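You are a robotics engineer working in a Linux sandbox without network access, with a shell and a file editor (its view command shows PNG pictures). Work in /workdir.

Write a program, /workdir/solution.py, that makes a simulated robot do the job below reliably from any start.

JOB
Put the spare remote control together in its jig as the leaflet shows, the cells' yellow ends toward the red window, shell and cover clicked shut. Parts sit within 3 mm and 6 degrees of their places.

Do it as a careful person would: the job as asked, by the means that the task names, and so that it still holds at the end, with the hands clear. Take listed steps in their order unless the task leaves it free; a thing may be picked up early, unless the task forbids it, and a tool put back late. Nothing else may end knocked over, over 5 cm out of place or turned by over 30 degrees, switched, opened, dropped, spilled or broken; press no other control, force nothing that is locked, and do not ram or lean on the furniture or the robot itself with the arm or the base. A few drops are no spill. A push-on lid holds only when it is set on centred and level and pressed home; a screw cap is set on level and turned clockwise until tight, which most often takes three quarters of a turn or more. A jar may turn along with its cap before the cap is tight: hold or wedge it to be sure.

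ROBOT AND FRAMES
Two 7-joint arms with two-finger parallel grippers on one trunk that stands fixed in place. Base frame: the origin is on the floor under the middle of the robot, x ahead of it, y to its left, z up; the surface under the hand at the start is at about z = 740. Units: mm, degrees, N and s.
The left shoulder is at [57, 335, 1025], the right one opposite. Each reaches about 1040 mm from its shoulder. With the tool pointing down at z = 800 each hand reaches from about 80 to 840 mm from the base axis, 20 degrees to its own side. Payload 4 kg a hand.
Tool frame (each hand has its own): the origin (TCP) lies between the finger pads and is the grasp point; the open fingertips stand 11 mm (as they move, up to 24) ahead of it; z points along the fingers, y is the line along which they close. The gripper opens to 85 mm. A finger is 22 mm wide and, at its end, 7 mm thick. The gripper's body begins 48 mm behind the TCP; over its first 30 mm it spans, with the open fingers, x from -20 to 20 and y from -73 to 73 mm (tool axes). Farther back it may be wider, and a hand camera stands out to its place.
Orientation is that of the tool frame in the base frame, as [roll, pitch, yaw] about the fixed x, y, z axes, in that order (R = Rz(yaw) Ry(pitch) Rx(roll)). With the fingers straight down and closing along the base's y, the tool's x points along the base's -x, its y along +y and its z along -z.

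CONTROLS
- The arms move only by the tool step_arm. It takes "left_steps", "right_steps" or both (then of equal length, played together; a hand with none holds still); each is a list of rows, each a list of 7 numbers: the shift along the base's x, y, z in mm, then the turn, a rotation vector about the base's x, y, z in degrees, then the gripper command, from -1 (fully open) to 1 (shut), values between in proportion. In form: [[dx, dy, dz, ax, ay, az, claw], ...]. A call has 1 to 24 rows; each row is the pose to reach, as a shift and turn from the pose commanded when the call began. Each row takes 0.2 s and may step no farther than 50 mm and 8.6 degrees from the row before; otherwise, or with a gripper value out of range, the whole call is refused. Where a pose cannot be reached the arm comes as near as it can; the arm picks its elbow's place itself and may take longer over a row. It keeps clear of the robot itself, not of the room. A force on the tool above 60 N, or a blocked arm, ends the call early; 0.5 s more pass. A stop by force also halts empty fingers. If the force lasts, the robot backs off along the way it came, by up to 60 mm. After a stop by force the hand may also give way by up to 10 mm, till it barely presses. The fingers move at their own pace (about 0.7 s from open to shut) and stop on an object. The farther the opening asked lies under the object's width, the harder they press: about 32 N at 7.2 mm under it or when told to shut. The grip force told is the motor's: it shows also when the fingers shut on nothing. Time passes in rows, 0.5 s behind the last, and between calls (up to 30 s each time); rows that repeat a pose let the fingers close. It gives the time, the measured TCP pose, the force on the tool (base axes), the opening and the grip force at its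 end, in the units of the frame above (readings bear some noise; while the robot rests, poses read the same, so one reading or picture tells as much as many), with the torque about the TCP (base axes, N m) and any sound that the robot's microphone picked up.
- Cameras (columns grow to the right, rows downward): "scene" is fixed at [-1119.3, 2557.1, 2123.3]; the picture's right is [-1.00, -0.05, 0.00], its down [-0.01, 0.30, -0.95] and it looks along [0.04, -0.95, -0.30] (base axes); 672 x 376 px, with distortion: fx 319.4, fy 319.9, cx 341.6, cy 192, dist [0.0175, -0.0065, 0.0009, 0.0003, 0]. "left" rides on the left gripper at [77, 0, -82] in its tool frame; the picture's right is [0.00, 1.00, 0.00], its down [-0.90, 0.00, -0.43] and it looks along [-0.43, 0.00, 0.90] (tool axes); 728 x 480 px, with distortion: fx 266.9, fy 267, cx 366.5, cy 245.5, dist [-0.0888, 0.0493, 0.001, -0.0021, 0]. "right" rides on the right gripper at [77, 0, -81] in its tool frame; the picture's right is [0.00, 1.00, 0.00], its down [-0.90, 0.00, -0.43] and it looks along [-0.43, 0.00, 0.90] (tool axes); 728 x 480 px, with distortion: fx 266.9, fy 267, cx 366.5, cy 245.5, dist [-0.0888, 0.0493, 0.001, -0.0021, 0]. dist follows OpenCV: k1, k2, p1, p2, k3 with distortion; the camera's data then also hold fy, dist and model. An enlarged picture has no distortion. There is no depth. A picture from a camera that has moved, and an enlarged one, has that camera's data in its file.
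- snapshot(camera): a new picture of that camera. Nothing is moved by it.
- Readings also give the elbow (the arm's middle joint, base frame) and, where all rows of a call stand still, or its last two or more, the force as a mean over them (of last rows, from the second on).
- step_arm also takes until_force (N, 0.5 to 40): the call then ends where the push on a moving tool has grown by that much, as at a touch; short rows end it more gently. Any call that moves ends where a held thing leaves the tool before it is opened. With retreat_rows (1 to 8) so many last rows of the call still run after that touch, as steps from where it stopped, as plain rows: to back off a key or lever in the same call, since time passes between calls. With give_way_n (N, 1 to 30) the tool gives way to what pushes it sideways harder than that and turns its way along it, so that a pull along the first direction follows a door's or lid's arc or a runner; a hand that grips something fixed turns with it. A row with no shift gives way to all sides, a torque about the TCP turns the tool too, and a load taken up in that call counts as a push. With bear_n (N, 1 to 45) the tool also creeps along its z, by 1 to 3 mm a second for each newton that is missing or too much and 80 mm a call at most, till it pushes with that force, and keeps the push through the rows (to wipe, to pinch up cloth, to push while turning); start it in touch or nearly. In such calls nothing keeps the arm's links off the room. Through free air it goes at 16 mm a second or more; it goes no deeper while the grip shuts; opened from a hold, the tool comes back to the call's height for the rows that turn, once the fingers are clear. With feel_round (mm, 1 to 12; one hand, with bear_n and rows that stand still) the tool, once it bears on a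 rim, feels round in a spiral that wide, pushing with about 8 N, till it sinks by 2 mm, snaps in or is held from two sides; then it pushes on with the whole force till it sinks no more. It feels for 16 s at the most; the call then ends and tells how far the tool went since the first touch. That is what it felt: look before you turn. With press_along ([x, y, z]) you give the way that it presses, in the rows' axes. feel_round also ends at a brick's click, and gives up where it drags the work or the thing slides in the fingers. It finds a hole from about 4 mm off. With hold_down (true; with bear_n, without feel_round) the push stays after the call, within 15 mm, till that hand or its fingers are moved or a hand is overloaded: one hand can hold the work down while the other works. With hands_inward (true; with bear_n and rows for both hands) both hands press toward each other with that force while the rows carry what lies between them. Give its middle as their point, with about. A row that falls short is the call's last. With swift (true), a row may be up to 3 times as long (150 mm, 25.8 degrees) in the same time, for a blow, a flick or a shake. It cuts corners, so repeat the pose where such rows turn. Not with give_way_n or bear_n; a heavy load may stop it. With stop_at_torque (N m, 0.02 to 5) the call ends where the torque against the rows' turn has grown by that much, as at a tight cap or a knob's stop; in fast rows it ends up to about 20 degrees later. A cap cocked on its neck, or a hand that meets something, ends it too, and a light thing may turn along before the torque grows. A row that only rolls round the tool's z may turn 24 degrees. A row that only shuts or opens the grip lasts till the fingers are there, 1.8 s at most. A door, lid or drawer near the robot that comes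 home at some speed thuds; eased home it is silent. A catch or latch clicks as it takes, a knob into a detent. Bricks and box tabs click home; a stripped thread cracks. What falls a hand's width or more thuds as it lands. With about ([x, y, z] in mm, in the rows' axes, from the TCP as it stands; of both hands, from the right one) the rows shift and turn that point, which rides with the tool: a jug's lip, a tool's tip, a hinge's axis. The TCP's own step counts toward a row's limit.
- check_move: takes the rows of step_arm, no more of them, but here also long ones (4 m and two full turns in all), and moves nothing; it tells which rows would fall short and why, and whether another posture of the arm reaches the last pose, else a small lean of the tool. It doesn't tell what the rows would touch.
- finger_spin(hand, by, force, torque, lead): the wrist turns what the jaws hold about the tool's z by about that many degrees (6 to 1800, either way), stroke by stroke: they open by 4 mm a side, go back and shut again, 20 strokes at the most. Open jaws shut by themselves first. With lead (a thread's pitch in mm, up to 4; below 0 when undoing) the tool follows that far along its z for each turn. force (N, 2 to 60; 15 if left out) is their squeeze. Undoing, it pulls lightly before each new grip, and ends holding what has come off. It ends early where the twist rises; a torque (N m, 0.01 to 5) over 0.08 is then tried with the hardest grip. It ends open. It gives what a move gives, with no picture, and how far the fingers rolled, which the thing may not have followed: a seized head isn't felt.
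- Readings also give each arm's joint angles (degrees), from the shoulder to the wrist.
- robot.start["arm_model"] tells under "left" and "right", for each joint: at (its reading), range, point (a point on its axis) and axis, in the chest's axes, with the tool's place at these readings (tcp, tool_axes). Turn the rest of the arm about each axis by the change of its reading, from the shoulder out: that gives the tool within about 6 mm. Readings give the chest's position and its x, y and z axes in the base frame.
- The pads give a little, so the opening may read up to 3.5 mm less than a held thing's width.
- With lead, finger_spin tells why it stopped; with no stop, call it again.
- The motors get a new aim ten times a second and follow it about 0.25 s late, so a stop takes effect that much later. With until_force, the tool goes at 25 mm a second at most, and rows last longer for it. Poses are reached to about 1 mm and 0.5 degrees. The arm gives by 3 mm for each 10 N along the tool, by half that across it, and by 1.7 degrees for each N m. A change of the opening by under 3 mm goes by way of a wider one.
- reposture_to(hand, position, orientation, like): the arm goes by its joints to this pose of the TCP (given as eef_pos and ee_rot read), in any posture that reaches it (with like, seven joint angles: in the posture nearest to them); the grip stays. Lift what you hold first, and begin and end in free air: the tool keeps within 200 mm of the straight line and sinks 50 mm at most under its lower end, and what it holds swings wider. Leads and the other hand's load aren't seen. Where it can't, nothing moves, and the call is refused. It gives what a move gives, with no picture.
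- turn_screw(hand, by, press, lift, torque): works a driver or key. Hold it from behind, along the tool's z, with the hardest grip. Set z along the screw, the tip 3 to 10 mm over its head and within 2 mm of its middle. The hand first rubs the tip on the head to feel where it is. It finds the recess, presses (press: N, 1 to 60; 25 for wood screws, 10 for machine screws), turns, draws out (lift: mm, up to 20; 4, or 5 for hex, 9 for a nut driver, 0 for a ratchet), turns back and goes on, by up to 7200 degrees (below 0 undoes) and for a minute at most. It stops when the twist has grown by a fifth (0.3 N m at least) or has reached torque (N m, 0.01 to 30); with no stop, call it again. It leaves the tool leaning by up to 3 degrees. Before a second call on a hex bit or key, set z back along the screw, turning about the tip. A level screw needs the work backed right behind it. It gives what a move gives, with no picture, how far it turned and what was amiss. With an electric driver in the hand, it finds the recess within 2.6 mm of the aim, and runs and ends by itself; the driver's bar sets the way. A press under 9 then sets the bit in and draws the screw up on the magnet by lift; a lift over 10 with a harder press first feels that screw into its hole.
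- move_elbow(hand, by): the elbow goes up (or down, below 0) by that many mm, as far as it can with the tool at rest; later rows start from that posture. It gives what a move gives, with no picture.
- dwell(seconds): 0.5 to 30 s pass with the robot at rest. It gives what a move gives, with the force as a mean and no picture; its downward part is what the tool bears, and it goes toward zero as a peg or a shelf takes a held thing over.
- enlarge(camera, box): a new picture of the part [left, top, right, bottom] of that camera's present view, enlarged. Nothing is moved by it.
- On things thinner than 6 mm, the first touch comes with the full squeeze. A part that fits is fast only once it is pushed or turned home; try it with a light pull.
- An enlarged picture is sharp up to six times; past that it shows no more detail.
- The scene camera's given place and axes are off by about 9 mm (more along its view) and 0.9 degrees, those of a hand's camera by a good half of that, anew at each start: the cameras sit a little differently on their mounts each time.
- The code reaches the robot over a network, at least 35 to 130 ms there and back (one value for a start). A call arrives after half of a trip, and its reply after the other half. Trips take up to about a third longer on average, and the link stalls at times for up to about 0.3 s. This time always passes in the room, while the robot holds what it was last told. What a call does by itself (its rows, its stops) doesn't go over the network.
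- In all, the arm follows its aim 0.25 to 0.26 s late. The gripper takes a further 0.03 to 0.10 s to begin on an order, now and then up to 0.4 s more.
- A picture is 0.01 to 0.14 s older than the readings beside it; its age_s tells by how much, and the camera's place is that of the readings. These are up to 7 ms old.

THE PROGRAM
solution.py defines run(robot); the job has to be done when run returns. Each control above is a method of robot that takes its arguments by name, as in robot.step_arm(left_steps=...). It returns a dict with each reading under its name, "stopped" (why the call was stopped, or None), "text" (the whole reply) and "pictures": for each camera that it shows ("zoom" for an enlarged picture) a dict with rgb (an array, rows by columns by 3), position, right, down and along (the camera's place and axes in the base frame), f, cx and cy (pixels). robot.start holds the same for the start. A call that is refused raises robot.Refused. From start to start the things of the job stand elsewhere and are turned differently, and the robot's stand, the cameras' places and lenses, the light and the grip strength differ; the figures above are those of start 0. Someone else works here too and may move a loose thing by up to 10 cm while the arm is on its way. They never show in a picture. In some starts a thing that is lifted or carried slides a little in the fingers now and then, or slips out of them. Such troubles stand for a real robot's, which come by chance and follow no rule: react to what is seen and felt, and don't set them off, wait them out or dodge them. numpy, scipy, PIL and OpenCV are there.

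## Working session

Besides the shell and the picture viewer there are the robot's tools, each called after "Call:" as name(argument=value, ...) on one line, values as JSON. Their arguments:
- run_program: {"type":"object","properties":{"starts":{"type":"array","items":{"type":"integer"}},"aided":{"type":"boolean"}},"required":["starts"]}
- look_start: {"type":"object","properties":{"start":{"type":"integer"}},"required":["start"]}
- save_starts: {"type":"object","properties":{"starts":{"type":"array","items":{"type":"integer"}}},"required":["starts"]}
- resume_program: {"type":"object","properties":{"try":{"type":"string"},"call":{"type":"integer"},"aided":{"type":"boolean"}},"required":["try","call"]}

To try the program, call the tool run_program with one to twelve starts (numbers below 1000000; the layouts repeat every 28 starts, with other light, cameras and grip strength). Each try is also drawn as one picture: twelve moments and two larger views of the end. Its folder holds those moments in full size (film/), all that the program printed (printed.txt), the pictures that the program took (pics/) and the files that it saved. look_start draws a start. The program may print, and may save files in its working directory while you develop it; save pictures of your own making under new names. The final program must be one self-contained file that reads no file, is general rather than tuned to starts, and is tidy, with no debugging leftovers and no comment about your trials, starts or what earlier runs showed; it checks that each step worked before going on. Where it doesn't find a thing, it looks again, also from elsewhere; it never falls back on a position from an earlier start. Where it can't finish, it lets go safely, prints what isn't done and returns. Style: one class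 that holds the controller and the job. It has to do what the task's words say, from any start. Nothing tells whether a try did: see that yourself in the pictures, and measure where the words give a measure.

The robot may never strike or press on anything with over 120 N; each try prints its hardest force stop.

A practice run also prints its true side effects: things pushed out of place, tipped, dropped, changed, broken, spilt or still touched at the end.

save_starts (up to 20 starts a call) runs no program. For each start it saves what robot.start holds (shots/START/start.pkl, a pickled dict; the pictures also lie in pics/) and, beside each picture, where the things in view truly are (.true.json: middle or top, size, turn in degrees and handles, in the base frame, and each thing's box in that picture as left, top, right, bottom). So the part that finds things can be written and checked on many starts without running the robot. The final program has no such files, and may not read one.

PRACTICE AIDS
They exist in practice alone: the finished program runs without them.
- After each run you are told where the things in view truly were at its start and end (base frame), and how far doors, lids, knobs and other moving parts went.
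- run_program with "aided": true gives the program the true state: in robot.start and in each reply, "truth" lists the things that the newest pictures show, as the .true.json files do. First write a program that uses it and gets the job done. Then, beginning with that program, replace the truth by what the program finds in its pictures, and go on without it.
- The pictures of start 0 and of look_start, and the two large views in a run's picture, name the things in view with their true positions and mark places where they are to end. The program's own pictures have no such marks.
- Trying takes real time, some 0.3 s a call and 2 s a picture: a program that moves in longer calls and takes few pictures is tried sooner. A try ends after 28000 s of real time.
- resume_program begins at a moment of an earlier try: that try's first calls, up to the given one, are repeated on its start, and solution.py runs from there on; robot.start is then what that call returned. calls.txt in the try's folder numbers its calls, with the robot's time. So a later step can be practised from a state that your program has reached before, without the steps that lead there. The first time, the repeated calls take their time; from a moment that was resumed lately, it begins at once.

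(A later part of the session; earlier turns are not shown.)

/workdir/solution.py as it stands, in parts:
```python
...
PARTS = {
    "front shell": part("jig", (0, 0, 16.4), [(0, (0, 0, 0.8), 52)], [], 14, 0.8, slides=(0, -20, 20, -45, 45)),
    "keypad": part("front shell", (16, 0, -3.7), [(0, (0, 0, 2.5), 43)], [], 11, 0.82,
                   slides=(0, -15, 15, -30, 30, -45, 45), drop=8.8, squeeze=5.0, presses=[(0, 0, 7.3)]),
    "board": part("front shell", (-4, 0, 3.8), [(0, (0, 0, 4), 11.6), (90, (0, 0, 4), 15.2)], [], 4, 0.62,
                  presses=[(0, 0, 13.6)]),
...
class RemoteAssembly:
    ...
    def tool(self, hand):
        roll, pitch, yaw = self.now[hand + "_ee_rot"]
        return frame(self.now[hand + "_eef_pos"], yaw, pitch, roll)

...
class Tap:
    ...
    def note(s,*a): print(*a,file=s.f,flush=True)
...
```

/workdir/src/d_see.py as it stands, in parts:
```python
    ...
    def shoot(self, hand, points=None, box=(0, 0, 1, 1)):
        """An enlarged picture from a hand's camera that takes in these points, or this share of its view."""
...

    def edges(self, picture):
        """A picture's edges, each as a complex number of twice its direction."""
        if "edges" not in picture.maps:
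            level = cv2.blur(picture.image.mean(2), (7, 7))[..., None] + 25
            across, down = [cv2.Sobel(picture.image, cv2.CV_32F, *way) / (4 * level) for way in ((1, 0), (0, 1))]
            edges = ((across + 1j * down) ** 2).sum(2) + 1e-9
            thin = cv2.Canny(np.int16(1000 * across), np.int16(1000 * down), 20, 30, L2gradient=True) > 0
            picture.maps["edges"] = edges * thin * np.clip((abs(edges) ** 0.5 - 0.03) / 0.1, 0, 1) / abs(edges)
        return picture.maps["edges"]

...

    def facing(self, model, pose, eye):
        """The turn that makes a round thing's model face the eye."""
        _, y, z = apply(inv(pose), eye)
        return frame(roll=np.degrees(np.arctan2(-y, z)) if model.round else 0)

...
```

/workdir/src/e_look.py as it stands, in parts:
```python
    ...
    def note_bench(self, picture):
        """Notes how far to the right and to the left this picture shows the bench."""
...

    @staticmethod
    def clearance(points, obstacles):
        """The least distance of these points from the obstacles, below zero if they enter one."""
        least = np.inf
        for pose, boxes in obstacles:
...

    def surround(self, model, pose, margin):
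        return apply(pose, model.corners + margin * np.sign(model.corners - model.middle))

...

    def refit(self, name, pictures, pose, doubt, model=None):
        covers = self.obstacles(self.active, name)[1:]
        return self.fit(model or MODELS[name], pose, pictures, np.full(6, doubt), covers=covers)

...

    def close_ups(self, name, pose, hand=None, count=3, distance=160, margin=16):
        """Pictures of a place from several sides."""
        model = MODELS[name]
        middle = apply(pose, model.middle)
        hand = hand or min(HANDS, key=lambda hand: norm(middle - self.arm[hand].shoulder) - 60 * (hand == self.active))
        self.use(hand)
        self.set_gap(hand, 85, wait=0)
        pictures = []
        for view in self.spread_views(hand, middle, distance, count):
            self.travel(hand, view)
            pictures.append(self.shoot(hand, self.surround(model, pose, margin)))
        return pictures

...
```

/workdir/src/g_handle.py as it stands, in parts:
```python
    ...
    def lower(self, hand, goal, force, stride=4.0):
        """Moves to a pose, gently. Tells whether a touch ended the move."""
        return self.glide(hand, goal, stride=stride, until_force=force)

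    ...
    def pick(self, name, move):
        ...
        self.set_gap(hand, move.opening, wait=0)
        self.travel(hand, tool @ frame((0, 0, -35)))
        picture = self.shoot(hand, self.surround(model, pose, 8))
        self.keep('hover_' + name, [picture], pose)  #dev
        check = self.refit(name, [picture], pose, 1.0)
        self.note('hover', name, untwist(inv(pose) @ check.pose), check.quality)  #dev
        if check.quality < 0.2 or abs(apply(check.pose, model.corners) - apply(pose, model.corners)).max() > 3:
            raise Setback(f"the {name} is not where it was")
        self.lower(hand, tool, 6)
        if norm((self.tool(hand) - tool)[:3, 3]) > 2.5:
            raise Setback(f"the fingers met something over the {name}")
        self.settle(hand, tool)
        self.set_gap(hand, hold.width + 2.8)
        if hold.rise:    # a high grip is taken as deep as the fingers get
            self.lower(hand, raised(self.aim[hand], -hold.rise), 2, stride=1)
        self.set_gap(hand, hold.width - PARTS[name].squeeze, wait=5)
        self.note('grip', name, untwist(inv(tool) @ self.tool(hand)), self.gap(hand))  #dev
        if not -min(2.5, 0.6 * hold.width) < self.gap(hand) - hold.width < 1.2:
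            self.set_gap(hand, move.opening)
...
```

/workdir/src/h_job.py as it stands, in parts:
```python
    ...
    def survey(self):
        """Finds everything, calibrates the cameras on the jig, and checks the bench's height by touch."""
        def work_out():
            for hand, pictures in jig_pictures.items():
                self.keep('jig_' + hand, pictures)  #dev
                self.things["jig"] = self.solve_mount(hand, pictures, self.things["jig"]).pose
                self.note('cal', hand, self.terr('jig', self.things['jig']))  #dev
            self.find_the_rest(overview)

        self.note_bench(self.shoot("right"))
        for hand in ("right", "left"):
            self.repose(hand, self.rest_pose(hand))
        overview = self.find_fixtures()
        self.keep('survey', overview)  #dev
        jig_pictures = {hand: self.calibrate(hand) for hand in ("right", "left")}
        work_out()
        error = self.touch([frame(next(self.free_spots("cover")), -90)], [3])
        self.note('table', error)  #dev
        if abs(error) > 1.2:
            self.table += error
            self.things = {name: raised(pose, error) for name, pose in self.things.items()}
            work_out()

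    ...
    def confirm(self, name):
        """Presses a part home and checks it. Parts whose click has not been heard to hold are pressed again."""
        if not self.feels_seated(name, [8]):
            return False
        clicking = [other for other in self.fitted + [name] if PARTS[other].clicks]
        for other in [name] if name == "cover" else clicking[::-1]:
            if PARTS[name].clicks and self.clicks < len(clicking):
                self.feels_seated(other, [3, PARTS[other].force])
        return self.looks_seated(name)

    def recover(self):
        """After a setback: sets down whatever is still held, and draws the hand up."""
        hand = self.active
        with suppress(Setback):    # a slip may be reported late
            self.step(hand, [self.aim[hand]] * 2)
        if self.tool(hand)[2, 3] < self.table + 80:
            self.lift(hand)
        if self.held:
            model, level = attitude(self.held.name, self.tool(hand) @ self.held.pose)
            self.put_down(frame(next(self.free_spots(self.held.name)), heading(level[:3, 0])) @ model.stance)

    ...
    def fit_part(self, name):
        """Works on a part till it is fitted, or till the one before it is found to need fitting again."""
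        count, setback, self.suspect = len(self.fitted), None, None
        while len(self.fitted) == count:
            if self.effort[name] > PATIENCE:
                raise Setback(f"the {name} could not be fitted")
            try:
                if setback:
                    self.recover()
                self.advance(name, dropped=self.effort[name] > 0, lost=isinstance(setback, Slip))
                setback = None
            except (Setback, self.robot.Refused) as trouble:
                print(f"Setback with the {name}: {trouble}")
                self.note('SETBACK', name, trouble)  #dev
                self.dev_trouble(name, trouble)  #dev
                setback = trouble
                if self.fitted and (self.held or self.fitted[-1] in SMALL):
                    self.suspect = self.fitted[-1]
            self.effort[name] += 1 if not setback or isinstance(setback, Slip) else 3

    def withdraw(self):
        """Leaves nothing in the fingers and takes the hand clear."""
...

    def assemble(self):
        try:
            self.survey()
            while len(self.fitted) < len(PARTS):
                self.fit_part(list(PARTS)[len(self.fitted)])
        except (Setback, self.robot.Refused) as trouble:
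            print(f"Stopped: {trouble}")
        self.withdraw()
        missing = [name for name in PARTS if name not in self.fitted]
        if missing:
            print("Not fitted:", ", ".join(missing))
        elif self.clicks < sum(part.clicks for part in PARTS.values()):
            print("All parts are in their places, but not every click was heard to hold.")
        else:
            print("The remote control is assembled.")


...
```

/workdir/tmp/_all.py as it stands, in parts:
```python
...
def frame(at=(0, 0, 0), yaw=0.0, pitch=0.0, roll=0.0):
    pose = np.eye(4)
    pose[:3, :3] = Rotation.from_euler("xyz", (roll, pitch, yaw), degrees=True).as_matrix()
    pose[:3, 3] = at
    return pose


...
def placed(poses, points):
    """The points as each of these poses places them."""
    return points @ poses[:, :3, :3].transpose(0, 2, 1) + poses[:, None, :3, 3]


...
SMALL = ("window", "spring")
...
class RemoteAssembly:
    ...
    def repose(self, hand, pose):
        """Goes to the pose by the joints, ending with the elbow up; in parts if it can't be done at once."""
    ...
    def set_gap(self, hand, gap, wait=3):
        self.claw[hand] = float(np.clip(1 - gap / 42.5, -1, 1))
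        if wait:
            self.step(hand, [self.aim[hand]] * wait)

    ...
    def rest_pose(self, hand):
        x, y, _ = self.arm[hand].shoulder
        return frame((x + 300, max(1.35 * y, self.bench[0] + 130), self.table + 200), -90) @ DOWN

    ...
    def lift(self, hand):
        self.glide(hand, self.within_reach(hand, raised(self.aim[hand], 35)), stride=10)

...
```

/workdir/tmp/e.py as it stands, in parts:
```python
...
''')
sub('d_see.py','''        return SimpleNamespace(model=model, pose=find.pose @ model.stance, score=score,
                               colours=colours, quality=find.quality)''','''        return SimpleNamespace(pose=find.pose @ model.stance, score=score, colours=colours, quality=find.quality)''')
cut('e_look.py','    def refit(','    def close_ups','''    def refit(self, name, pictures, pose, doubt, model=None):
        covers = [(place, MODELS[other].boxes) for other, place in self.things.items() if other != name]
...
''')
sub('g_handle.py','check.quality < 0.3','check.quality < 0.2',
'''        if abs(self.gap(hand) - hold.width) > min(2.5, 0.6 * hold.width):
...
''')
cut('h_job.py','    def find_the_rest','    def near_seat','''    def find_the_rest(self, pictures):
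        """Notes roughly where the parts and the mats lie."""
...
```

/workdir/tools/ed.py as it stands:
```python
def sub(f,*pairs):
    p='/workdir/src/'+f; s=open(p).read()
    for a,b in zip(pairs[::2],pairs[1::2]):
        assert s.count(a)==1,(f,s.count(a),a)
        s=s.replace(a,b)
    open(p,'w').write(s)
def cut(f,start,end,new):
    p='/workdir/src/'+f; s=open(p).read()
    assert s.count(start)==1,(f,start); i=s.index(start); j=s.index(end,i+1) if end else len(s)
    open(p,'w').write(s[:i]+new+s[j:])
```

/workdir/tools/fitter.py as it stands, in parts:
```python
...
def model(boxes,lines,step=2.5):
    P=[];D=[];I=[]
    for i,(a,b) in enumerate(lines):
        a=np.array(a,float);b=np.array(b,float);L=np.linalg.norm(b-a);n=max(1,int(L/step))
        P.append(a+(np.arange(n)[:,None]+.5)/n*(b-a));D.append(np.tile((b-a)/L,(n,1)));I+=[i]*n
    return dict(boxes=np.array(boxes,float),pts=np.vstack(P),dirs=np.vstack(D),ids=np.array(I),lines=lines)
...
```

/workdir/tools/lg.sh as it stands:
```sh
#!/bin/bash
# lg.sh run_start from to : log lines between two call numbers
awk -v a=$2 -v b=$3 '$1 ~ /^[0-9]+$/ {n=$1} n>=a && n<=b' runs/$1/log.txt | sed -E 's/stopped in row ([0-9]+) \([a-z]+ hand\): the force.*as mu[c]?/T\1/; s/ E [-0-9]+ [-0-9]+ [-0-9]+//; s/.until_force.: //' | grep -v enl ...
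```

View /workdir/tmp/a.png

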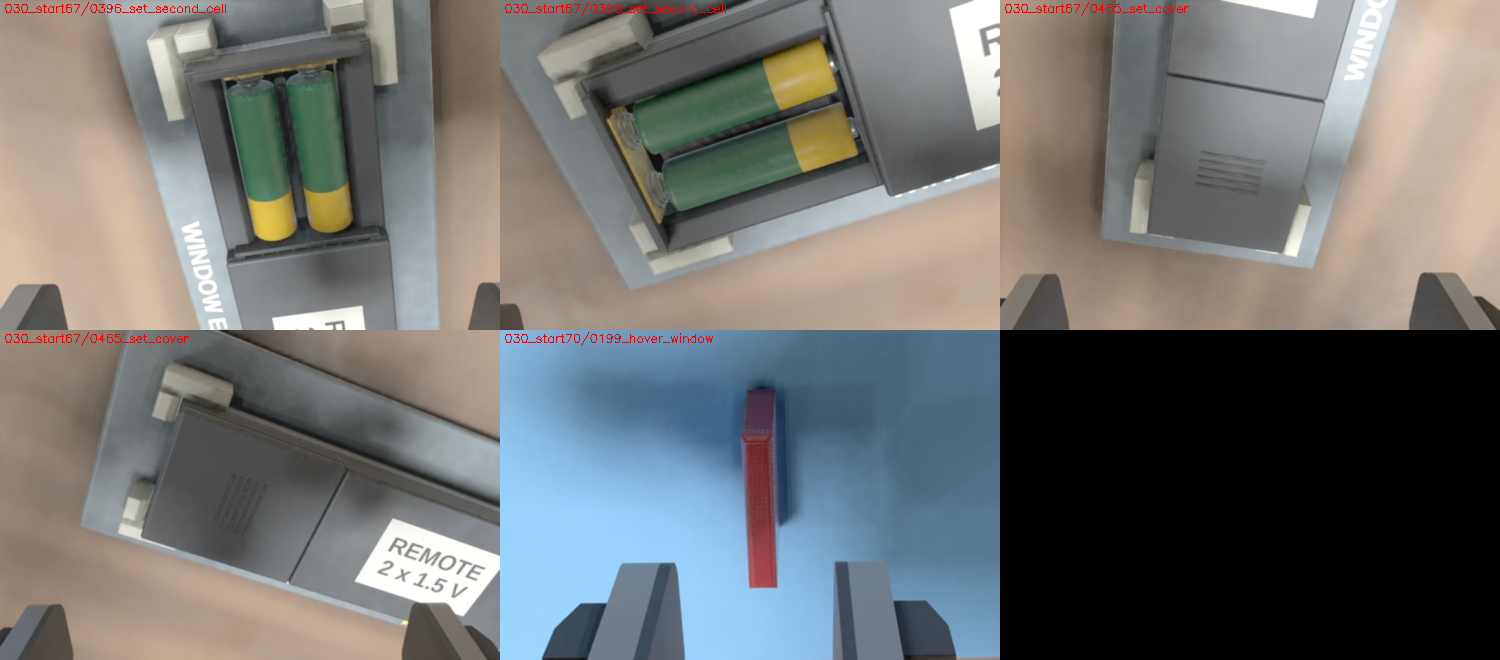

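```bash
cd /workdir; tools/lg.sh 030_start47 $(grep -m1 "SETBACK keypad" runs/030_start47/notes.txt | awk '{print $1-6, $1+2}'); cat > tmp/e1.py <<'EOF'
exec(open('/workdir/tools/ed.py').read())
sub('g_handle.py','''        self.lower(hand, tool, 6)
        if norm((self.tool(hand) - tool)[:3, 3]) > 2.5:
''','''        if self.lower(hand, tool, 6) and norm((self.tool(hand) - tool)[:3, 3]) > 2.5:
''')
sub('h_job.py','''[other for other in self.fitted + [name] if PARTS[other].clicks]''','''[other for other in PARTS if PARTS[other].clicks and other in self.fitted + [name]]''')
EOF
python3 tmp/e1.py; cat > tools/final.sh <<'EOF'
#!/bin/bash
cd /workdir; cat src/[a-h]_*.py | grep -v '#dev$' > solution.py; python3 -m py_compile solution.py
awk 'length>120{print "LONG",FNR": "$0}' solution.py
python3 - <<'PY'
import ast,re,collections
s=open('/workdir/solution.py').read(); t=ast.parse(s)
words=collections.Counter(re.findall(r'\w+',s))
for n in ast.walk(t):
    if isinstance(n,(ast.FunctionDef,ast.ClassDef)) and words[n.name]<2: print('unused',n.name)
    if isinstance(n,ast.FunctionDef):
        loads={m.id for m in ast.walk(n) if isinstance(m,ast.Name) and isinstance(m.ctx,ast.Load)}
        for v in {m.id for m in ast.walk(n) if isinstance(m,ast.Name) and isinstance(m.ctx,ast.Store)}|{a.arg for a in n.args.args}:
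            if v not in loads and v!='_': print('unused var',n.name,v)
for n in t.body:
    if isinstance(n,ast.Assign):
        for m in ast.walk(n.targets[0]):
            if isinstance(m,ast.Name) and words[m.id]<2: print('unused',m.id)
print(len(s.splitlines()),'lines', [w for w in ('note(','keep(','terr','dev','truth','open(') if 'self.'+w in s or w in('truth','open(') and w in s])
PY
EOF
chmod +x tools/final.sh; tools/final.sh; grep -n -B1 -A1 "^class\|^HANDS\|^def run\|# ------" solution.py | cut -c1-100 | head -70
```

```text
## held keypad [-0.1 -0.1 0.1 -0.0 -0.2 -0.0] 0.91 [-0.6 -0.1 0.8 -0.1 0.1 -0.1] 0.99 43.0
109 t390 step l 3 P 680.3 34.4 790.0 R -179.9 -0.5 90.6 g 43.0 F -0 0 0 J 27 67 5 40 -4 74 -114  
110 t391 step l 3 P 680.1 35.5 790.7 R -179.9 -0.4 90.6 g 43.0 F -0 -0 -1 J 27 67 5 40 -4 74 -114  
## miss [0.1 -1.1 -0.3] 39.9
111 t392 step l 3 P 680.4 34.0 790.2 R -179.9 -0.5 90.6 g 43.0 F -0 0 0 J 27 67 5 40 -4 74 -114  
## miss [-0.2 0.4 0.2] 39.5
112 t393 step l 2 P 680.4 33.9 790.2 R -179.9 -1.0 90.6 g 42.8 F 0 0 -1 J 27 67 5 39 -4 74 -115  
113 t395 step l 3 P 680.2 32.9 786.8 R -179.9 -1.0 90.6 g 42.8 F 0 -0 -0 J 27 68 5 39 -4 74 -115 {4} 
## down keypad [0 0] 8.8 [1.2 -0.1 9.4 -0.1 0.6 0.2]
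114 t396 step l 3 P 680.5 35.0 787.4 R -179.9 -0.4 90.6 g 41.2 F -0 -0 1 J 27 67 5 40 -4 73 -114  stopped in row 3 (left hand): the held thing left the tool; the comman
## SETBACK keypad stopped in row 3 (left hand): the held thing left the tool; the commanded pose is now the measured one
115 t397 step l 2 P 680.5 35.0 787.4 R -179.9 -0.4 90.6 g 38.0 F 0 1 -0 J 27 67 5 40 -4 73 -114  
116 t399 step l 4 P 679.9 35.3 822.2 R 180.0 -0.4 90.6 g 38.0 F 1 0 0 J 27 65 5 38 -4 77 -114  
LONG 743:             points, ways = placed(local, model.points[::every]), placed(local, model.ways[::every]) - local[:, None, :3, 3]
LONG 784:         turns = np.array([frame(yaw=yaw) @ frame(-anchor) for yaw in np.arange(0, 360, np.clip(900 / model.size, 3, 12))])
LONG 853:         """A map of the height up to which the other things explain each pixel; without limit unless they may lie beneath."""
unused run
unused __init__
unused var edges self
unused var facing self
unused var surround self
1615 lines []
186-
187:HANDS = ("left", "right")
188-UP = np.array([0.0, 0.0, 1.0])
--
363-
364:class Setback(Exception):
365-    """A step did not go as planned and has to be tried again."""
--
367-
368:class Slip(Setback):
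369-    """A part has left the fingers."""
--
371-
372:class RemoteAssembly:
373-    """Controls the two arms and does the job."""
--
405-
406:    # ------------------------------------------------------------------ moving
407-
--
585-
586:    # ------------------------------------------------------------------ seeing
587-
--
946-
947:    # ------------------------------------------------------------------ looking about
948-
--
1106-
1107:    # ------------------------------------------------------------------ planning
1108-
--
1240-
1241:    # ------------------------------------------------------------------ handling
1242-
--
1397-
1398:    # ------------------------------------------------------------------ the job
1399-
--
1613-
1614:def run(robot):
1615-    RemoteAssembly(robot).assemble()
```

```bash
cd /workdir; cat > tmp/e1.py <<'EOF'
exec(open('/workdir/tools/ed.py').read())
sub('h_job.py','''                if self.fitted and (self.held or self.fitted[-1] in SMALL):
                    self.suspect = self.fitted[-1]
''','','''        if self.tool(hand)[2, 3] < self.table + 80:
            self.lift(hand)
''','''        if self.fitted and (self.held or self.fitted[-1] in SMALL):
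            self.suspect = self.fitted[-1]
        if self.tool(hand)[2, 3] < self.table + 80:
            self.lift(hand)
''','''    def assemble(self):
        try:
            self.survey()
''','''    def assemble(self):
        try:
            try:
                self.survey()
            except (Setback, self.robot.Refused) as trouble:
                print(f"Setback in looking about: {trouble}")
                self.recover()
                self.survey()
''','''        self.note_bench(self.shoot("right"))
        for hand in ("right", "left"):
            self.repose(hand, self.rest_pose(hand))
''','''        self.note_bench(self.shoot("right"))
        for hand in ("right", "left"):
            self.set_gap(hand, 85, wait=0)
            self.repose(hand, self.rest_pose(hand))
''')
sub('d_see.py','''            points, ways = placed(local, model.points[::every]), placed(local, model.ways[::every]) - local[:, None, :3, 3]
''','''            points = placed(local, model.points[::every])
            ways = placed(local, model.ways[::every]) - local[:, None, :3, 3]
''','''        turns = np.array([frame(yaw=yaw) @ frame(-anchor) for yaw in np.arange(0, 360, np.clip(900 / model.size, 3, 12))])
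''','''        yaws = np.arange(0, 360, np.clip(900 / model.size, 3, 12))
        turns = np.array([frame(yaw=yaw) @ frame(-anchor) for yaw in yaws])
''','''"""A map of the height up to which the other things explain each pixel; without limit unless they may lie beneath."""''',
'''"""A map of the height up to which other things explain each pixel: any, unless they may lie beneath."""''',
'    def edges(self, picture):','    @staticmethod\n    def edges(picture):','    def facing(self, model, pose, eye):','    @staticmethod\n    def facing(model, pose, eye):')
sub('e_look.py','    def surround(self, model, pose, margin):\n','    @staticmethod\n    def surround(model, pose, margin):\n        """The corners of a box round a thing."""\n',
'''def close_ups(self, name, pose, hand=None, count=3,''','''def close_ups(self, name, pose, count=3,''','''        hand = hand or min(''','''        hand = min(''',
'''    def refit(self, name, pictures, pose, doubt, model=None):
''','''    def refit(self, name, pictures, pose, doubt, model=None):
        """Fits a part's edges, leaving out those that other things hide."""
''')
EOF
python3 tmp/e1.py; tools/final.sh; cp -r src tmp/src_031
```

```text
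unused run
unused __init__
1628 lines []
```

Call:
run_program(starts=[107,109,110,111,119,123])

```text
start 107: the program ran to its end; ended at 981 s after 433 calls; force stops 0; side effects: none; picture: runs/031_start107/film.png
truly, at the start (base frame, mm): front shell middle [585.0, 470.0, 757.0], turned -104.0 degrees; rubber keypad middle [660.0, 436.0, 757.0], turned -104.0 degrees; green circuit board middle [738.0, 373.0, 760.0], turned -127.0 degrees; red window middle [595.0, -165.0, 755.0], turned -90.0 degrees; spring contact middle [683.0, 2.0, 749.0], turned -30.0 degrees; back shell middle [805.0, -177.0, 755.0], turned -52.0 degrees; battery cell middle [555.0, -279.0, 747.0], turned -61.0 degrees; battery cell middle [741.0, -22.0, 752.0], turned -2.0 degrees; battery cover middle [520.0, -22.0, 746.0], turned 137.0 degrees; battery mat middle [670.0, -130.0, 753.0], turned -90.0 degrees; keypad mat middle [663.0, 451.0, 746.0], turned -104.0 degrees; remote jig middle [630.0, 150.0, 755.0], turned -90.0 degrees
truly, at the end (base frame, mm): front shell middle [630.0, 150.0, 760.0], turned -90.0 degrees; rubber keypad middle [630.0, 135.0, 757.0], turned -90.0 degrees; green circuit board middle [631.0, 153.0, 767.0], turned -90.0 degrees; red window middle [629.0, 65.0, 769.0], turned -90.0 degrees; spring contact middle [631.0, 235.0, 772.0], turned -90.0 degrees; back shell middle [630.0, 150.0, 773.0], turned -90.0 degrees; battery cell middle [639.0, 206.0, 773.0], turned -90.0 degrees; battery cell middle [622.0, 206.0, 773.0], turned -90.0 degrees; battery cover middle [631.0, 209.0, 779.0], turned 90.0 degrees; keypad mat middle [663.0, 451.0, 746.0], turned -104.0 degrees; battery mat middle [670.0, -130.0, 753.0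], turned -90.0 degrees; remote jig middle [630.0, 150.0, 755.0], turned -90.0 degrees
The remote control is assembled.

start 109: the program ran to its end; ended at 1158 s after 511 calls; force stops 0; side effects: none; picture: runs/031_start109/film.png
truly, at the start (base frame, mm): front shell middle [581.0, 339.0, 757.0], turned -97.0 degrees; rubber keypad middle [659.0, 314.0, 757.0], turned -97.0 degrees; green circuit board middle [783.0, 324.0, 752.0], turned -12.0 degrees; red window middle [596.0, -265.0, 755.0], turned -95.0 degrees; spring contact middle [458.0, -118.0, 747.0], turned -123.0 degrees; back shell middle [816.0, -284.0, 755.0], turned -59.0 degrees; battery cell middle [484.0, -261.0, 747.0], turned 67.0 degrees; battery cell middle [619.0, -78.0, 747.0], turned -8.0 degrees; battery cover middle [681.0, -385.0, 746.0], turned -168.0 degrees; battery mat middle [674.0, -237.0, 753.0], turned -95.0 degrees; remote jig middle [630.0, 50.0, 755.0], turned -90.0 degrees; keypad mat middle [661.0, 330.0, 746.0], turned -97.0 degrees
truly, at the end (base frame, mm): front shell middle [630.0, 50.0, 760.0], turned -90.0 degrees; rubber keypad middle [631.0, 35.0, 757.0], turned -91.0 degrees; green circuit board middle [631.0, 54.0, 767.0], turned -91.0 degrees; red window middle [630.0, -34.0, 769.0], turned -90.0 degrees; spring contact middle [631.0, 135.0, 772.0], turned -90.0 degrees; back shell middle [630.0, 50.0, 773.0], turned -90.0 degrees; battery cell middle [639.0, 107.0, 773.0], turned -90.0 degrees; battery cell middle [622.0, 107.0, 773.0], turned -90.0 degrees; battery cover middle [630.0, 110.0, 779.0], turned -90.0 degrees; keypad mat middle [661.0, 329.0, 746.0], turned -97.0 degrees; battery mat middle [674.0, -237.0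, 753.0], turned -95.0 degrees
The remote control is assembled.

start 110: the program ran to its end; ended at 984 s after 470 calls; force stops 0; side effects: none; picture: runs/031_start110/film.png
truly, at the start (base frame, mm): front shell middle [590.0, 430.0, 757.0], turned -90.0 degrees; rubber keypad middle [670.0, 414.0, 757.0], turned -90.0 degrees; green circuit board middle [501.0, 460.0, 747.0], turned -92.0 degrees; red window middle [595.0, -165.0, 755.0], turned -90.0 degrees; spring contact middle [512.0, 37.0, 747.0], turned 86.0 degrees; back shell middle [661.0, -273.0, 754.0], turned 128.0 degrees; battery cell middle [809.0, -24.0, 750.0], turned -42.0 degrees; battery cell middle [534.0, 145.0, 747.0], turned 119.0 degrees; battery cover middle [454.0, -237.0, 744.0], turned 6.0 degrees; keypad mat middle [670.0, 430.0, 746.0], turned -90.0 degrees; remote jig middle [630.0, 150.0, 755.0], turned -90.0 degrees; battery mat middle [670.0, -130.0, 753.0], turned -90.0 degrees
truly, at the end (base frame, mm): front shell middle [630.0, 150.0, 760.0], turned -90.0 degrees; rubber keypad middle [630.0, 134.0, 757.0], turned -90.0 degrees; green circuit board middle [630.0, 154.0, 767.0], turned -90.0 degrees; red window middle [631.0, 65.0, 769.0], turned -90.0 degrees; spring contact middle [630.0, 234.0, 772.0], turned -91.0 degrees; back shell middle [630.0, 150.0, 773.0], turned -90.0 degrees; battery cell middle [639.0, 206.0, 773.0], turned -90.0 degrees; battery cell middle [622.0, 206.0, 773.0], turned -90.0 degrees; battery cover middle [631.0, 209.0, 779.0], turned 90.0 degrees; keypad mat middle [670.0, 430.0, 746.0], turned -90.0 degrees; battery mat middle [670.0, -130.0, 753.0], turned -90.0 degrees; remote jig middle [630.0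, 150.0, 755.0], turned -90.0 degrees
The remote control is assembled.

start 111: the program ran to its end; ended at 1158 s after 496 calls; force stops 0; side effects: none; picture: runs/031_start111/film.png
truly, at the start (base frame, mm): front shell middle [540.0, 255.0, 757.0], turned -93.0 degrees; rubber keypad middle [619.0, 236.0, 757.0], turned -93.0 degrees; green circuit board middle [776.0, 276.0, 750.0], turned 61.0 degrees; red window middle [544.0, -375.0, 755.0], turned -88.0 degrees; spring contact middle [895.0, -367.0, 747.0], turned 120.0 degrees; back shell middle [594.0, -513.0, 752.0], turned -149.0 degrees; battery cell middle [423.0, -249.0, 747.0], turned -122.0 degrees; battery cell middle [452.0, -150.0, 747.0], turned 12.0 degrees; battery cover middle [681.0, -273.0, 752.0], turned -16.0 degrees; keypad mat middle [620.0, 251.0, 746.0], turned -93.0 degrees; battery mat middle [618.0, -337.0, 753.0], turned -88.0 degrees; remote jig middle [580.0, -50.0, 755.0], turned -90.0 degrees
truly, at the end (base frame, mm): front shell middle [580.0, -50.0, 760.0], turned -90.0 degrees; rubber keypad middle [580.0, -66.0, 757.0], turned -90.0 degrees; green circuit board middle [581.0, -47.0, 767.0], turned -90.0 degrees; red window middle [581.0, -135.0, 769.0], turned -90.0 degrees; spring contact middle [581.0, 34.0, 772.0], turned -89.0 degrees; back shell middle [580.0, -50.0, 773.0], turned -90.0 degrees; battery cell middle [572.0, 6.0, 773.0], turned -90.0 degrees; battery cell middle [589.0, 6.0, 773.0], turned -90.0 degrees; battery cover middle [582.0, 13.0, 779.0], turned -89.0 degrees; battery mat middle [618.0, -337.0, 753.0], turned -88.0 degrees; keypad mat middle [620.0, 251.0, 746.0], turned -93.0 degrees
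Setback with the spring: it does not sit right
All parts are in their places, but not every click was heard to hold.

start 119: the program ran to its end; ended at 1000 s after 503 calls; force stops 0; side effects: none; picture: runs/031_start119/film.png
truly, at the start (base frame, mm): front shell middle [582.0, 320.0, 757.0], turned -93.0 degrees; rubber keypad middle [661.0, 300.0, 757.0], turned -93.0 degrees; green circuit board middle [744.0, 108.0, 750.0], turned 72.0 degrees; red window middle [595.0, -315.0, 755.0], turned -90.0 degrees; spring contact middle [517.0, -136.0, 747.0], turned -29.0 degrees; back shell middle [750.0, -280.0, 759.0], turned -90.0 degrees; battery cell middle [716.0, -149.0, 750.0], turned -82.0 degrees; battery cell middle [461.0, -304.0, 747.0], turned -54.0 degrees; battery cover middle [531.0, -384.0, 746.0], turned -63.0 degrees; battery mat middle [670.0, -280.0, 753.0], turned -90.0 degrees; keypad mat middle [662.0, 316.0, 746.0], turned -93.0 degrees; remote jig middle [630.0, 0.0, 755.0], turned -90.0 degrees
truly, at the end (base frame, mm): front shell middle [630.0, 0.0, 760.0], turned -90.0 degrees; rubber keypad middle [631.0, -15.0, 757.0], turned -90.0 degrees; green circuit board middle [631.0, 4.0, 767.0], turned -90.0 degrees; red window middle [631.0, -84.0, 769.0], turned -90.0 degrees; spring contact middle [630.0, 85.0, 772.0], turned -90.0 degrees; back shell middle [630.0, 0.0, 773.0], turned -90.0 degrees; battery cell middle [639.0, 56.0, 773.0], turned -89.0 degrees; battery cell middle [622.0, 56.0, 773.0], turned -90.0 degrees; battery cover middle [630.0, 60.0, 779.0], turned -90.0 degrees; keypad mat middle [662.0, 316.0, 746.0], turned -93.0 degrees; battery mat middle [670.0, -280.0, 753.0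], turned -90.0 degrees
Setback with the board: it does not sit right
Setback with the board: the board does not go into its place
The remote control is assembled.

start 123: the program ran to its end; ended at 1387 s after 628 calls; force stops 0; side effects: none; picture: runs/031_start123/film.png
truly, at the start (base frame, mm): front shell middle [631.0, 351.0, 757.0], turned -84.0 degrees; rubber keypad middle [712.0, 345.0, 757.0], turned -84.0 degrees; green circuit board middle [790.0, 369.0, 760.0], turned -84.0 degrees; red window middle [632.0, -270.0, 755.0], turned -87.0 degrees; spring contact middle [584.0, -21.0, 747.0], turned -108.0 degrees; back shell middle [751.0, -200.0, 758.0], turned -169.0 degrees; battery cell middle [590.0, -49.0, 747.0], turned 22.0 degrees; battery cell middle [812.0, -24.0, 747.0], turned 101.0 degrees; battery cover middle [601.0, -379.0, 746.0], turned -143.0 degrees; battery mat middle [705.0, -231.0, 753.0], turned -87.0 degrees; remote jig middle [680.0, 50.0, 755.0], turned -90.0 degrees; keypad mat middle [711.0, 360.0, 746.0], turned -84.0 degrees
truly, at the end (base frame, mm): front shell middle [680.0, 50.0, 760.0], turned -90.0 degrees; rubber keypad middle [681.0, 34.0, 757.0], turned -90.0 degrees; green circuit board middle [680.0, 54.0, 767.0], turned -89.0 degrees; red window middle [680.0, -35.0, 769.0], turned -90.0 degrees; spring contact middle [679.0, 134.0, 772.0], turned -90.0 degrees; back shell middle [680.0, 50.0, 773.0], turned -90.0 degrees; battery cell middle [671.0, 106.0, 773.0], turned -90.0 degrees; battery cover middle [680.0, 109.0, 779.0], turned -90.0 degrees; keypad mat middle [711.0, 360.0, 746.0], turned -84.0 degrees
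Setback with the spring: it does not sit right
Setback with the spring: the fingers missed the spring
Setback with the second cell: it slipped from the fingers
Setback with the second cell: it does not sit right
The remote control is assembled.
```

```bash
cd /workdir; ls runs | tail -20; cat runs/031_start111/printed.txt; wc -l src/*.py solution.py
```

```text
028_start46
029_start44
030_start47
030_start48
030_start49
030_start50
030_start51
030_start52
030_start53
030_start54
030_start55
030_start63
030_start67
030_start70
031_start107
031_start109
031_start110
031_start111
031_start119
031_start123
Setback with the spring: it does not sit right
All parts are in their places, but not every click was heard to hold.
   186 src/a_head.py
   177 src/b_data.py
   223 src/c_motion.py
   365 src/d_see.py
    50 src/dev0.py
    41 src/dev1.py
    18 src/dev2.py
    36 src/dev3.py
    27 src/dev4.py
    25 src/dev5.py
     7 src/dev6.py
   163 src/e_look.py
   133 src/f_plan.py
   165 src/g_handle.py
   242 src/h_job.py
  1628 solution.py
  3486 total
```

```bash
cd /workdir; cat src/h_job.py
```

```text
    # ------------------------------------------------------------------ the job

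    def scan(self, yaw):
        """Pictures of the whole bench."""
        return (self.sweep("left", 650, (560, 350, 140), yaw)
                + self.sweep("right", 650, (-460, -280, -100, 60), yaw))

    def find_fixtures(self):
        """Finds the jig and the leaflet behind it. Gives the pictures that were taken."""
        pictures = []
        for yaw in (-90, 90):
            pictures += self.scan(yaw)
            jigs = self.search("jig", pictures, {})
            if jigs and jigs[0].colours > 0.25:
                self.things["jig"] = jigs[0].pose
                for find in self.search("leaflet", pictures, self.things, jigs[0].pose[:3, 3], 300)[:1]:
                    self.things["leaflet"] = find.pose
                    return pictures
        raise Setback("the jig and its leaflet are not to be seen")

    def find_the_rest(self, pictures):
        """Notes roughly where the parts and the mats lie."""
        self.things = {name: self.things[name] for name in ("jig", "leaflet")}
        for name in list(MODELS)[2:]:
            shell = self.things.get("front shell") if name == "keypad mat" else None
            finds = self.search(name, pictures, self.things, *(() if shell is None else (shell[:3, 3], 100)),
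                                count=8 if name == "spring" else 3)
            if finds:
                turned = shell is not None and apply(inv(finds[0].pose), shell[:3, 3])[1] > 0
                self.things[name] = finds[0].pose @ frame(yaw=180 * turned)
                self.note('found', name, finds[0].colours, finds[0].quality, self.terr(name, self.things[name]))  #dev

    def survey(self):
        """Finds everything, calibrates the cameras on the jig, and checks the bench's height by touch."""
        def work_out():
            for hand, pictures in jig_pictures.items():
                self.keep('jig_' + hand, pictures)  #dev
                self.things["jig"] = self.solve_mount(hand, pictures, self.things["jig"]).pose
                self.note('cal', hand, self.terr('jig', self.things['jig']))  #dev
            self.find_the_rest(overview)

        self.note_bench(self.shoot("right"))
        for hand in ("right", "left"):
            self.set_gap(hand, 85, wait=0)
            self.repose(hand, self.rest_pose(hand))
        overview = self.find_fixtures()
        self.keep('survey', overview)  #dev
        jig_pictures = {hand: self.calibrate(hand) for hand in ("right", "left")}
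        work_out()
        error = self.touch([frame(next(self.free_spots("cover")), -90)], [3])
        self.note('table', error)  #dev
        if abs(error) > 1.2:
            self.table += error
            self.things = {name: raised(pose, error) for name, pose in self.things.items()}
            work_out()

    def leads(self, name, dropped, lost):
        """Places at which a part may lie: where it was last, then what ever wider views suggest."""
        last = self.things.pop(name, None)
        if last is not None:
            if not lost:
                yield last
            pictures = self.close_ups(name, last, distance=280, margin=130)
            self.keep('round_' + name, pictures, last)  #dev
            middle = apply(last, MODELS[name].middle)
            finds = self.search(name, pictures, self.things, middle, 170, 5, dropped)
            yield from (find.pose for find in finds[:3] if find.score > 0.3)
            if lost:
                yield last
        for yaw in (90, -90):
            pictures = self.scan(yaw)
            self.keep('scan_' + name, pictures)  #dev
            finds = self.search(name, pictures, self.things, count=8, dropped=dropped)
            yield from (find.pose for find in finds[:4])

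    def sight(self, name, pose, dropped):
        """Looks closely at a place. Gives the best find of a part there, if there is one, and the pictures."""
        model = MODELS[name]
        for _ in range(3):
            pictures, middle = self.close_ups(name, pose, margin=16 + 14 * dropped), apply(pose, model.middle)
            self.keep('close_' + name, pictures, pose)  #dev
            finds = self.search(name, pictures, self.things, middle, 25 + 15 * dropped, 3, dropped)
            self.note('seen', name, *[(f.score * 100, f.quality * 100, tilt_of(f.pose), self.terr(name, f.pose)) for f in finds[:1]])  #dev
            if not finds or finds[0].score < 0.7 * PARTS[name].sure:
                break
            pose = finds[0].pose
            if norm(apply(pose, model.middle) - middle) < 14:
                return finds[0], pictures
        return None

    def locate(self, name, dropped, lost):
        """Measures closely how a loose part lies."""
        sightings = []
        for pose in self.leads(name, dropped, lost):
            sighting = self.sight(name, pose, dropped)
            if sighting:
                sightings.append(sighting)
                if sighting[0].score > PARTS[name].sure - 0.04 * (len(sightings) - 1):
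                    break
        if not sightings:
            raise Setback(f"the {name} is not to be seen")
        find, pictures = max(sightings, key=lambda sighting: sighting[0].score)
        self.things[name] = self.grounded(name, pictures, find.pose)
        self.note('located', name, self.terr(name, self.things[name]))  #dev

    def near_seat(self, name, pose, distance, angle):
        """Whether a pose is within so many mm and degrees of a part's place."""
        misses = [untwist(inv(self.seat(name) @ frame(yaw=turn)) @ pose) for turn in PARTS[name].turns]
        return any(norm(miss[:3] * (1, 1, 0.5 if PARTS[name].presses else 1)) < distance
                   and norm(miss[3 + MODELS[name].round:]) < angle for miss in misses)

    def feels_seated(self, name, forces):
        """Presses on a part, and tells whether it is down at its proper height."""
        for point in PARTS[name].presses:
            height = self.touch([self.seat(name) @ frame(point, PARTS[name].grips[0].turn)], forces)
            self.note('press', name, forces, height, self.clicks)  #dev
            if not -2.2 < height < 1.0:
                return False
        return True

    def looks_seated(self, name):
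        """Looks at a part that should be in its place, and notes where exactly it is."""
        seat = self.seat(name)
        pictures = self.close_ups(name, seat, count=2 + (name == "spring"))
        self.keep('set_' + name, pictures, seat)  #dev
        find = self.refit(name, pictures, seat, (2, 2, 0.02 if PARTS[name].presses else 2, 2, 2, 2))
        self.note('set', name, untwist(inv(seat) @ find.pose), find.quality, 'truth', self.terr(name, seat))  #dev
        if find.quality < (0.2 if name in SMALL else 0.45) or not self.near_seat(name, find.pose, 2.8, 5):
            return False
        if name == "spring" and not self.spring_stands(pictures, find):
            return False
        self.things[name] = find.pose
        return True

    def spring_stands(self, pictures, find):
        """The spring can't be felt in its slot, so it must not show much more clearly in some other pose."""
        blanks = [self.blank(picture, {}, ()) for picture in pictures]
        score = (find.quality + self.agreement(SPRING, find.pose[None], pictures, blanks, True)[0]) / 2
        rivals = self.search("spring", pictures, self.things_but("spring"), find.pose[:3, 3], 25, dropped=True)
        self.note('spring?', score * 100, *[(f.score * 100, untwist(inv(find.pose) @ f.pose)) for f in rivals[:1]])  #dev
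        return score > 0.33 and all(rival.score < score + 0.15 or self.near_seat("spring", rival.pose, 4.5, 15)
                                    for rival in rivals[:1])

    def confirm(self, name):
        """Presses a part home and checks it. Parts whose click has not been heard to hold are pressed again."""
        if not self.feels_seated(name, [8]):
            return False
        clicking = [other for other in PARTS if PARTS[other].clicks and other in self.fitted + [name]]
        for other in [name] if name == "cover" else clicking[::-1]:
            if PARTS[name].clicks and self.clicks < len(clicking):
                self.feels_seated(other, [3, PARTS[other].force])
        return self.looks_seated(name)

    def recover(self):
        """After a setback: sets down whatever is still held, and draws the hand up."""
        hand = self.active
        with suppress(Setback):    # a slip may be reported late
            self.step(hand, [self.aim[hand]] * 2)
        if self.fitted and (self.held or self.fitted[-1] in SMALL):
            self.suspect = self.fitted[-1]
        if self.tool(hand)[2, 3] < self.table + 80:
            self.lift(hand)
        if self.held:
            model, level = attitude(self.held.name, self.tool(hand) @ self.held.pose)
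            self.put_down(frame(next(self.free_spots(self.held.name)), heading(level[:3, 0])) @ model.stance)

    def advance(self, name, dropped, lost):
        """Moves a part one stage nearer to its place, or out of the way while the one before it is suspect."""
        self.locate(name, dropped, lost)
        pose = self.things[name]
        if name == "first cell" and self.near_seat("second cell", pose, 9, 20):
            self.places[name], self.places["second cell"] = self.places["second cell"], self.places[name]
        if self.near_seat(name, pose, 2.5, 4) and self.confirm(name):
            return self.fitted.append(name)
        if self.suspect and norm((pose - self.seat(self.suspect))[:2, 3]) > MODELS[name].size / 2 + 40:
            if not self.confirm(self.suspect):
                return self.fitted.remove(self.suspect)
            self.suspect = None
        move = self.plan(name, aside=bool(self.suspect))
        if not move or self.misses >= 2:
            return self.drag(name)
        self.note('plan', name, move.hand, 180 - tilt_of(pose @ move.hold.pose), move.hold.width, move.opening, move.final, move.cost)  #dev
        self.pick(name, move)
        if not move.final:
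            return self.put_down(move.goal)
        self.insert(move.goal)
        if not self.confirm(name):
            raise Setback("it does not sit right")
        self.fitted.append(name)

    def fit_part(self, name):
        """Works on a part till it is fitted, or till the one before it is found to need fitting again."""
        count, setback, self.suspect = len(self.fitted), None, None
        while len(self.fitted) == count:
            if self.effort[name] > PATIENCE:
                raise Setback(f"the {name} could not be fitted")
            try:
                if setback:
                    self.recover()
                self.advance(name, dropped=self.effort[name] > 0, lost=isinstance(setback, Slip))
                setback = None
            except (Setback, self.robot.Refused) as trouble:
                print(f"Setback with the {name}: {trouble}")
                self.note('SETBACK', name, trouble)  #dev
                self.dev_trouble(name, trouble)  #dev
                setback = trouble
            self.effort[name] += 1 if not setback or isinstance(setback, Slip) else 3

    def withdraw(self):
        """Leaves nothing in the fingers and takes the hand clear."""
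        for _ in range(3):
            try:
                self.recover()
                return self.park(self.active)
            except (Setback, self.robot.Refused) as trouble:
                print(f"Setback on the way back: {trouble}")

    def assemble(self):
        try:
            try:
                self.survey()
            except (Setback, self.robot.Refused) as trouble:
                print(f"Setback in looking about: {trouble}")
                self.recover()
                self.survey()
            while len(self.fitted) < len(PARTS):
                self.fit_part(list(PARTS)[len(self.fitted)])
        except (Setback, self.robot.Refused) as trouble:
            print(f"Stopped: {trouble}")
        self.withdraw()
        missing = [name for name in PARTS if name not in self.fitted]
        if missing:
            print("Not fitted:", ", ".join(missing))
        elif self.clicks < sum(part.clicks for part in PARTS.values()):
            print("All parts are in their places, but not every click was heard to hold.")
        else:
            print("The remote control is assembled.")


def run(robot):
    RemoteAssembly(robot).assemble()
```

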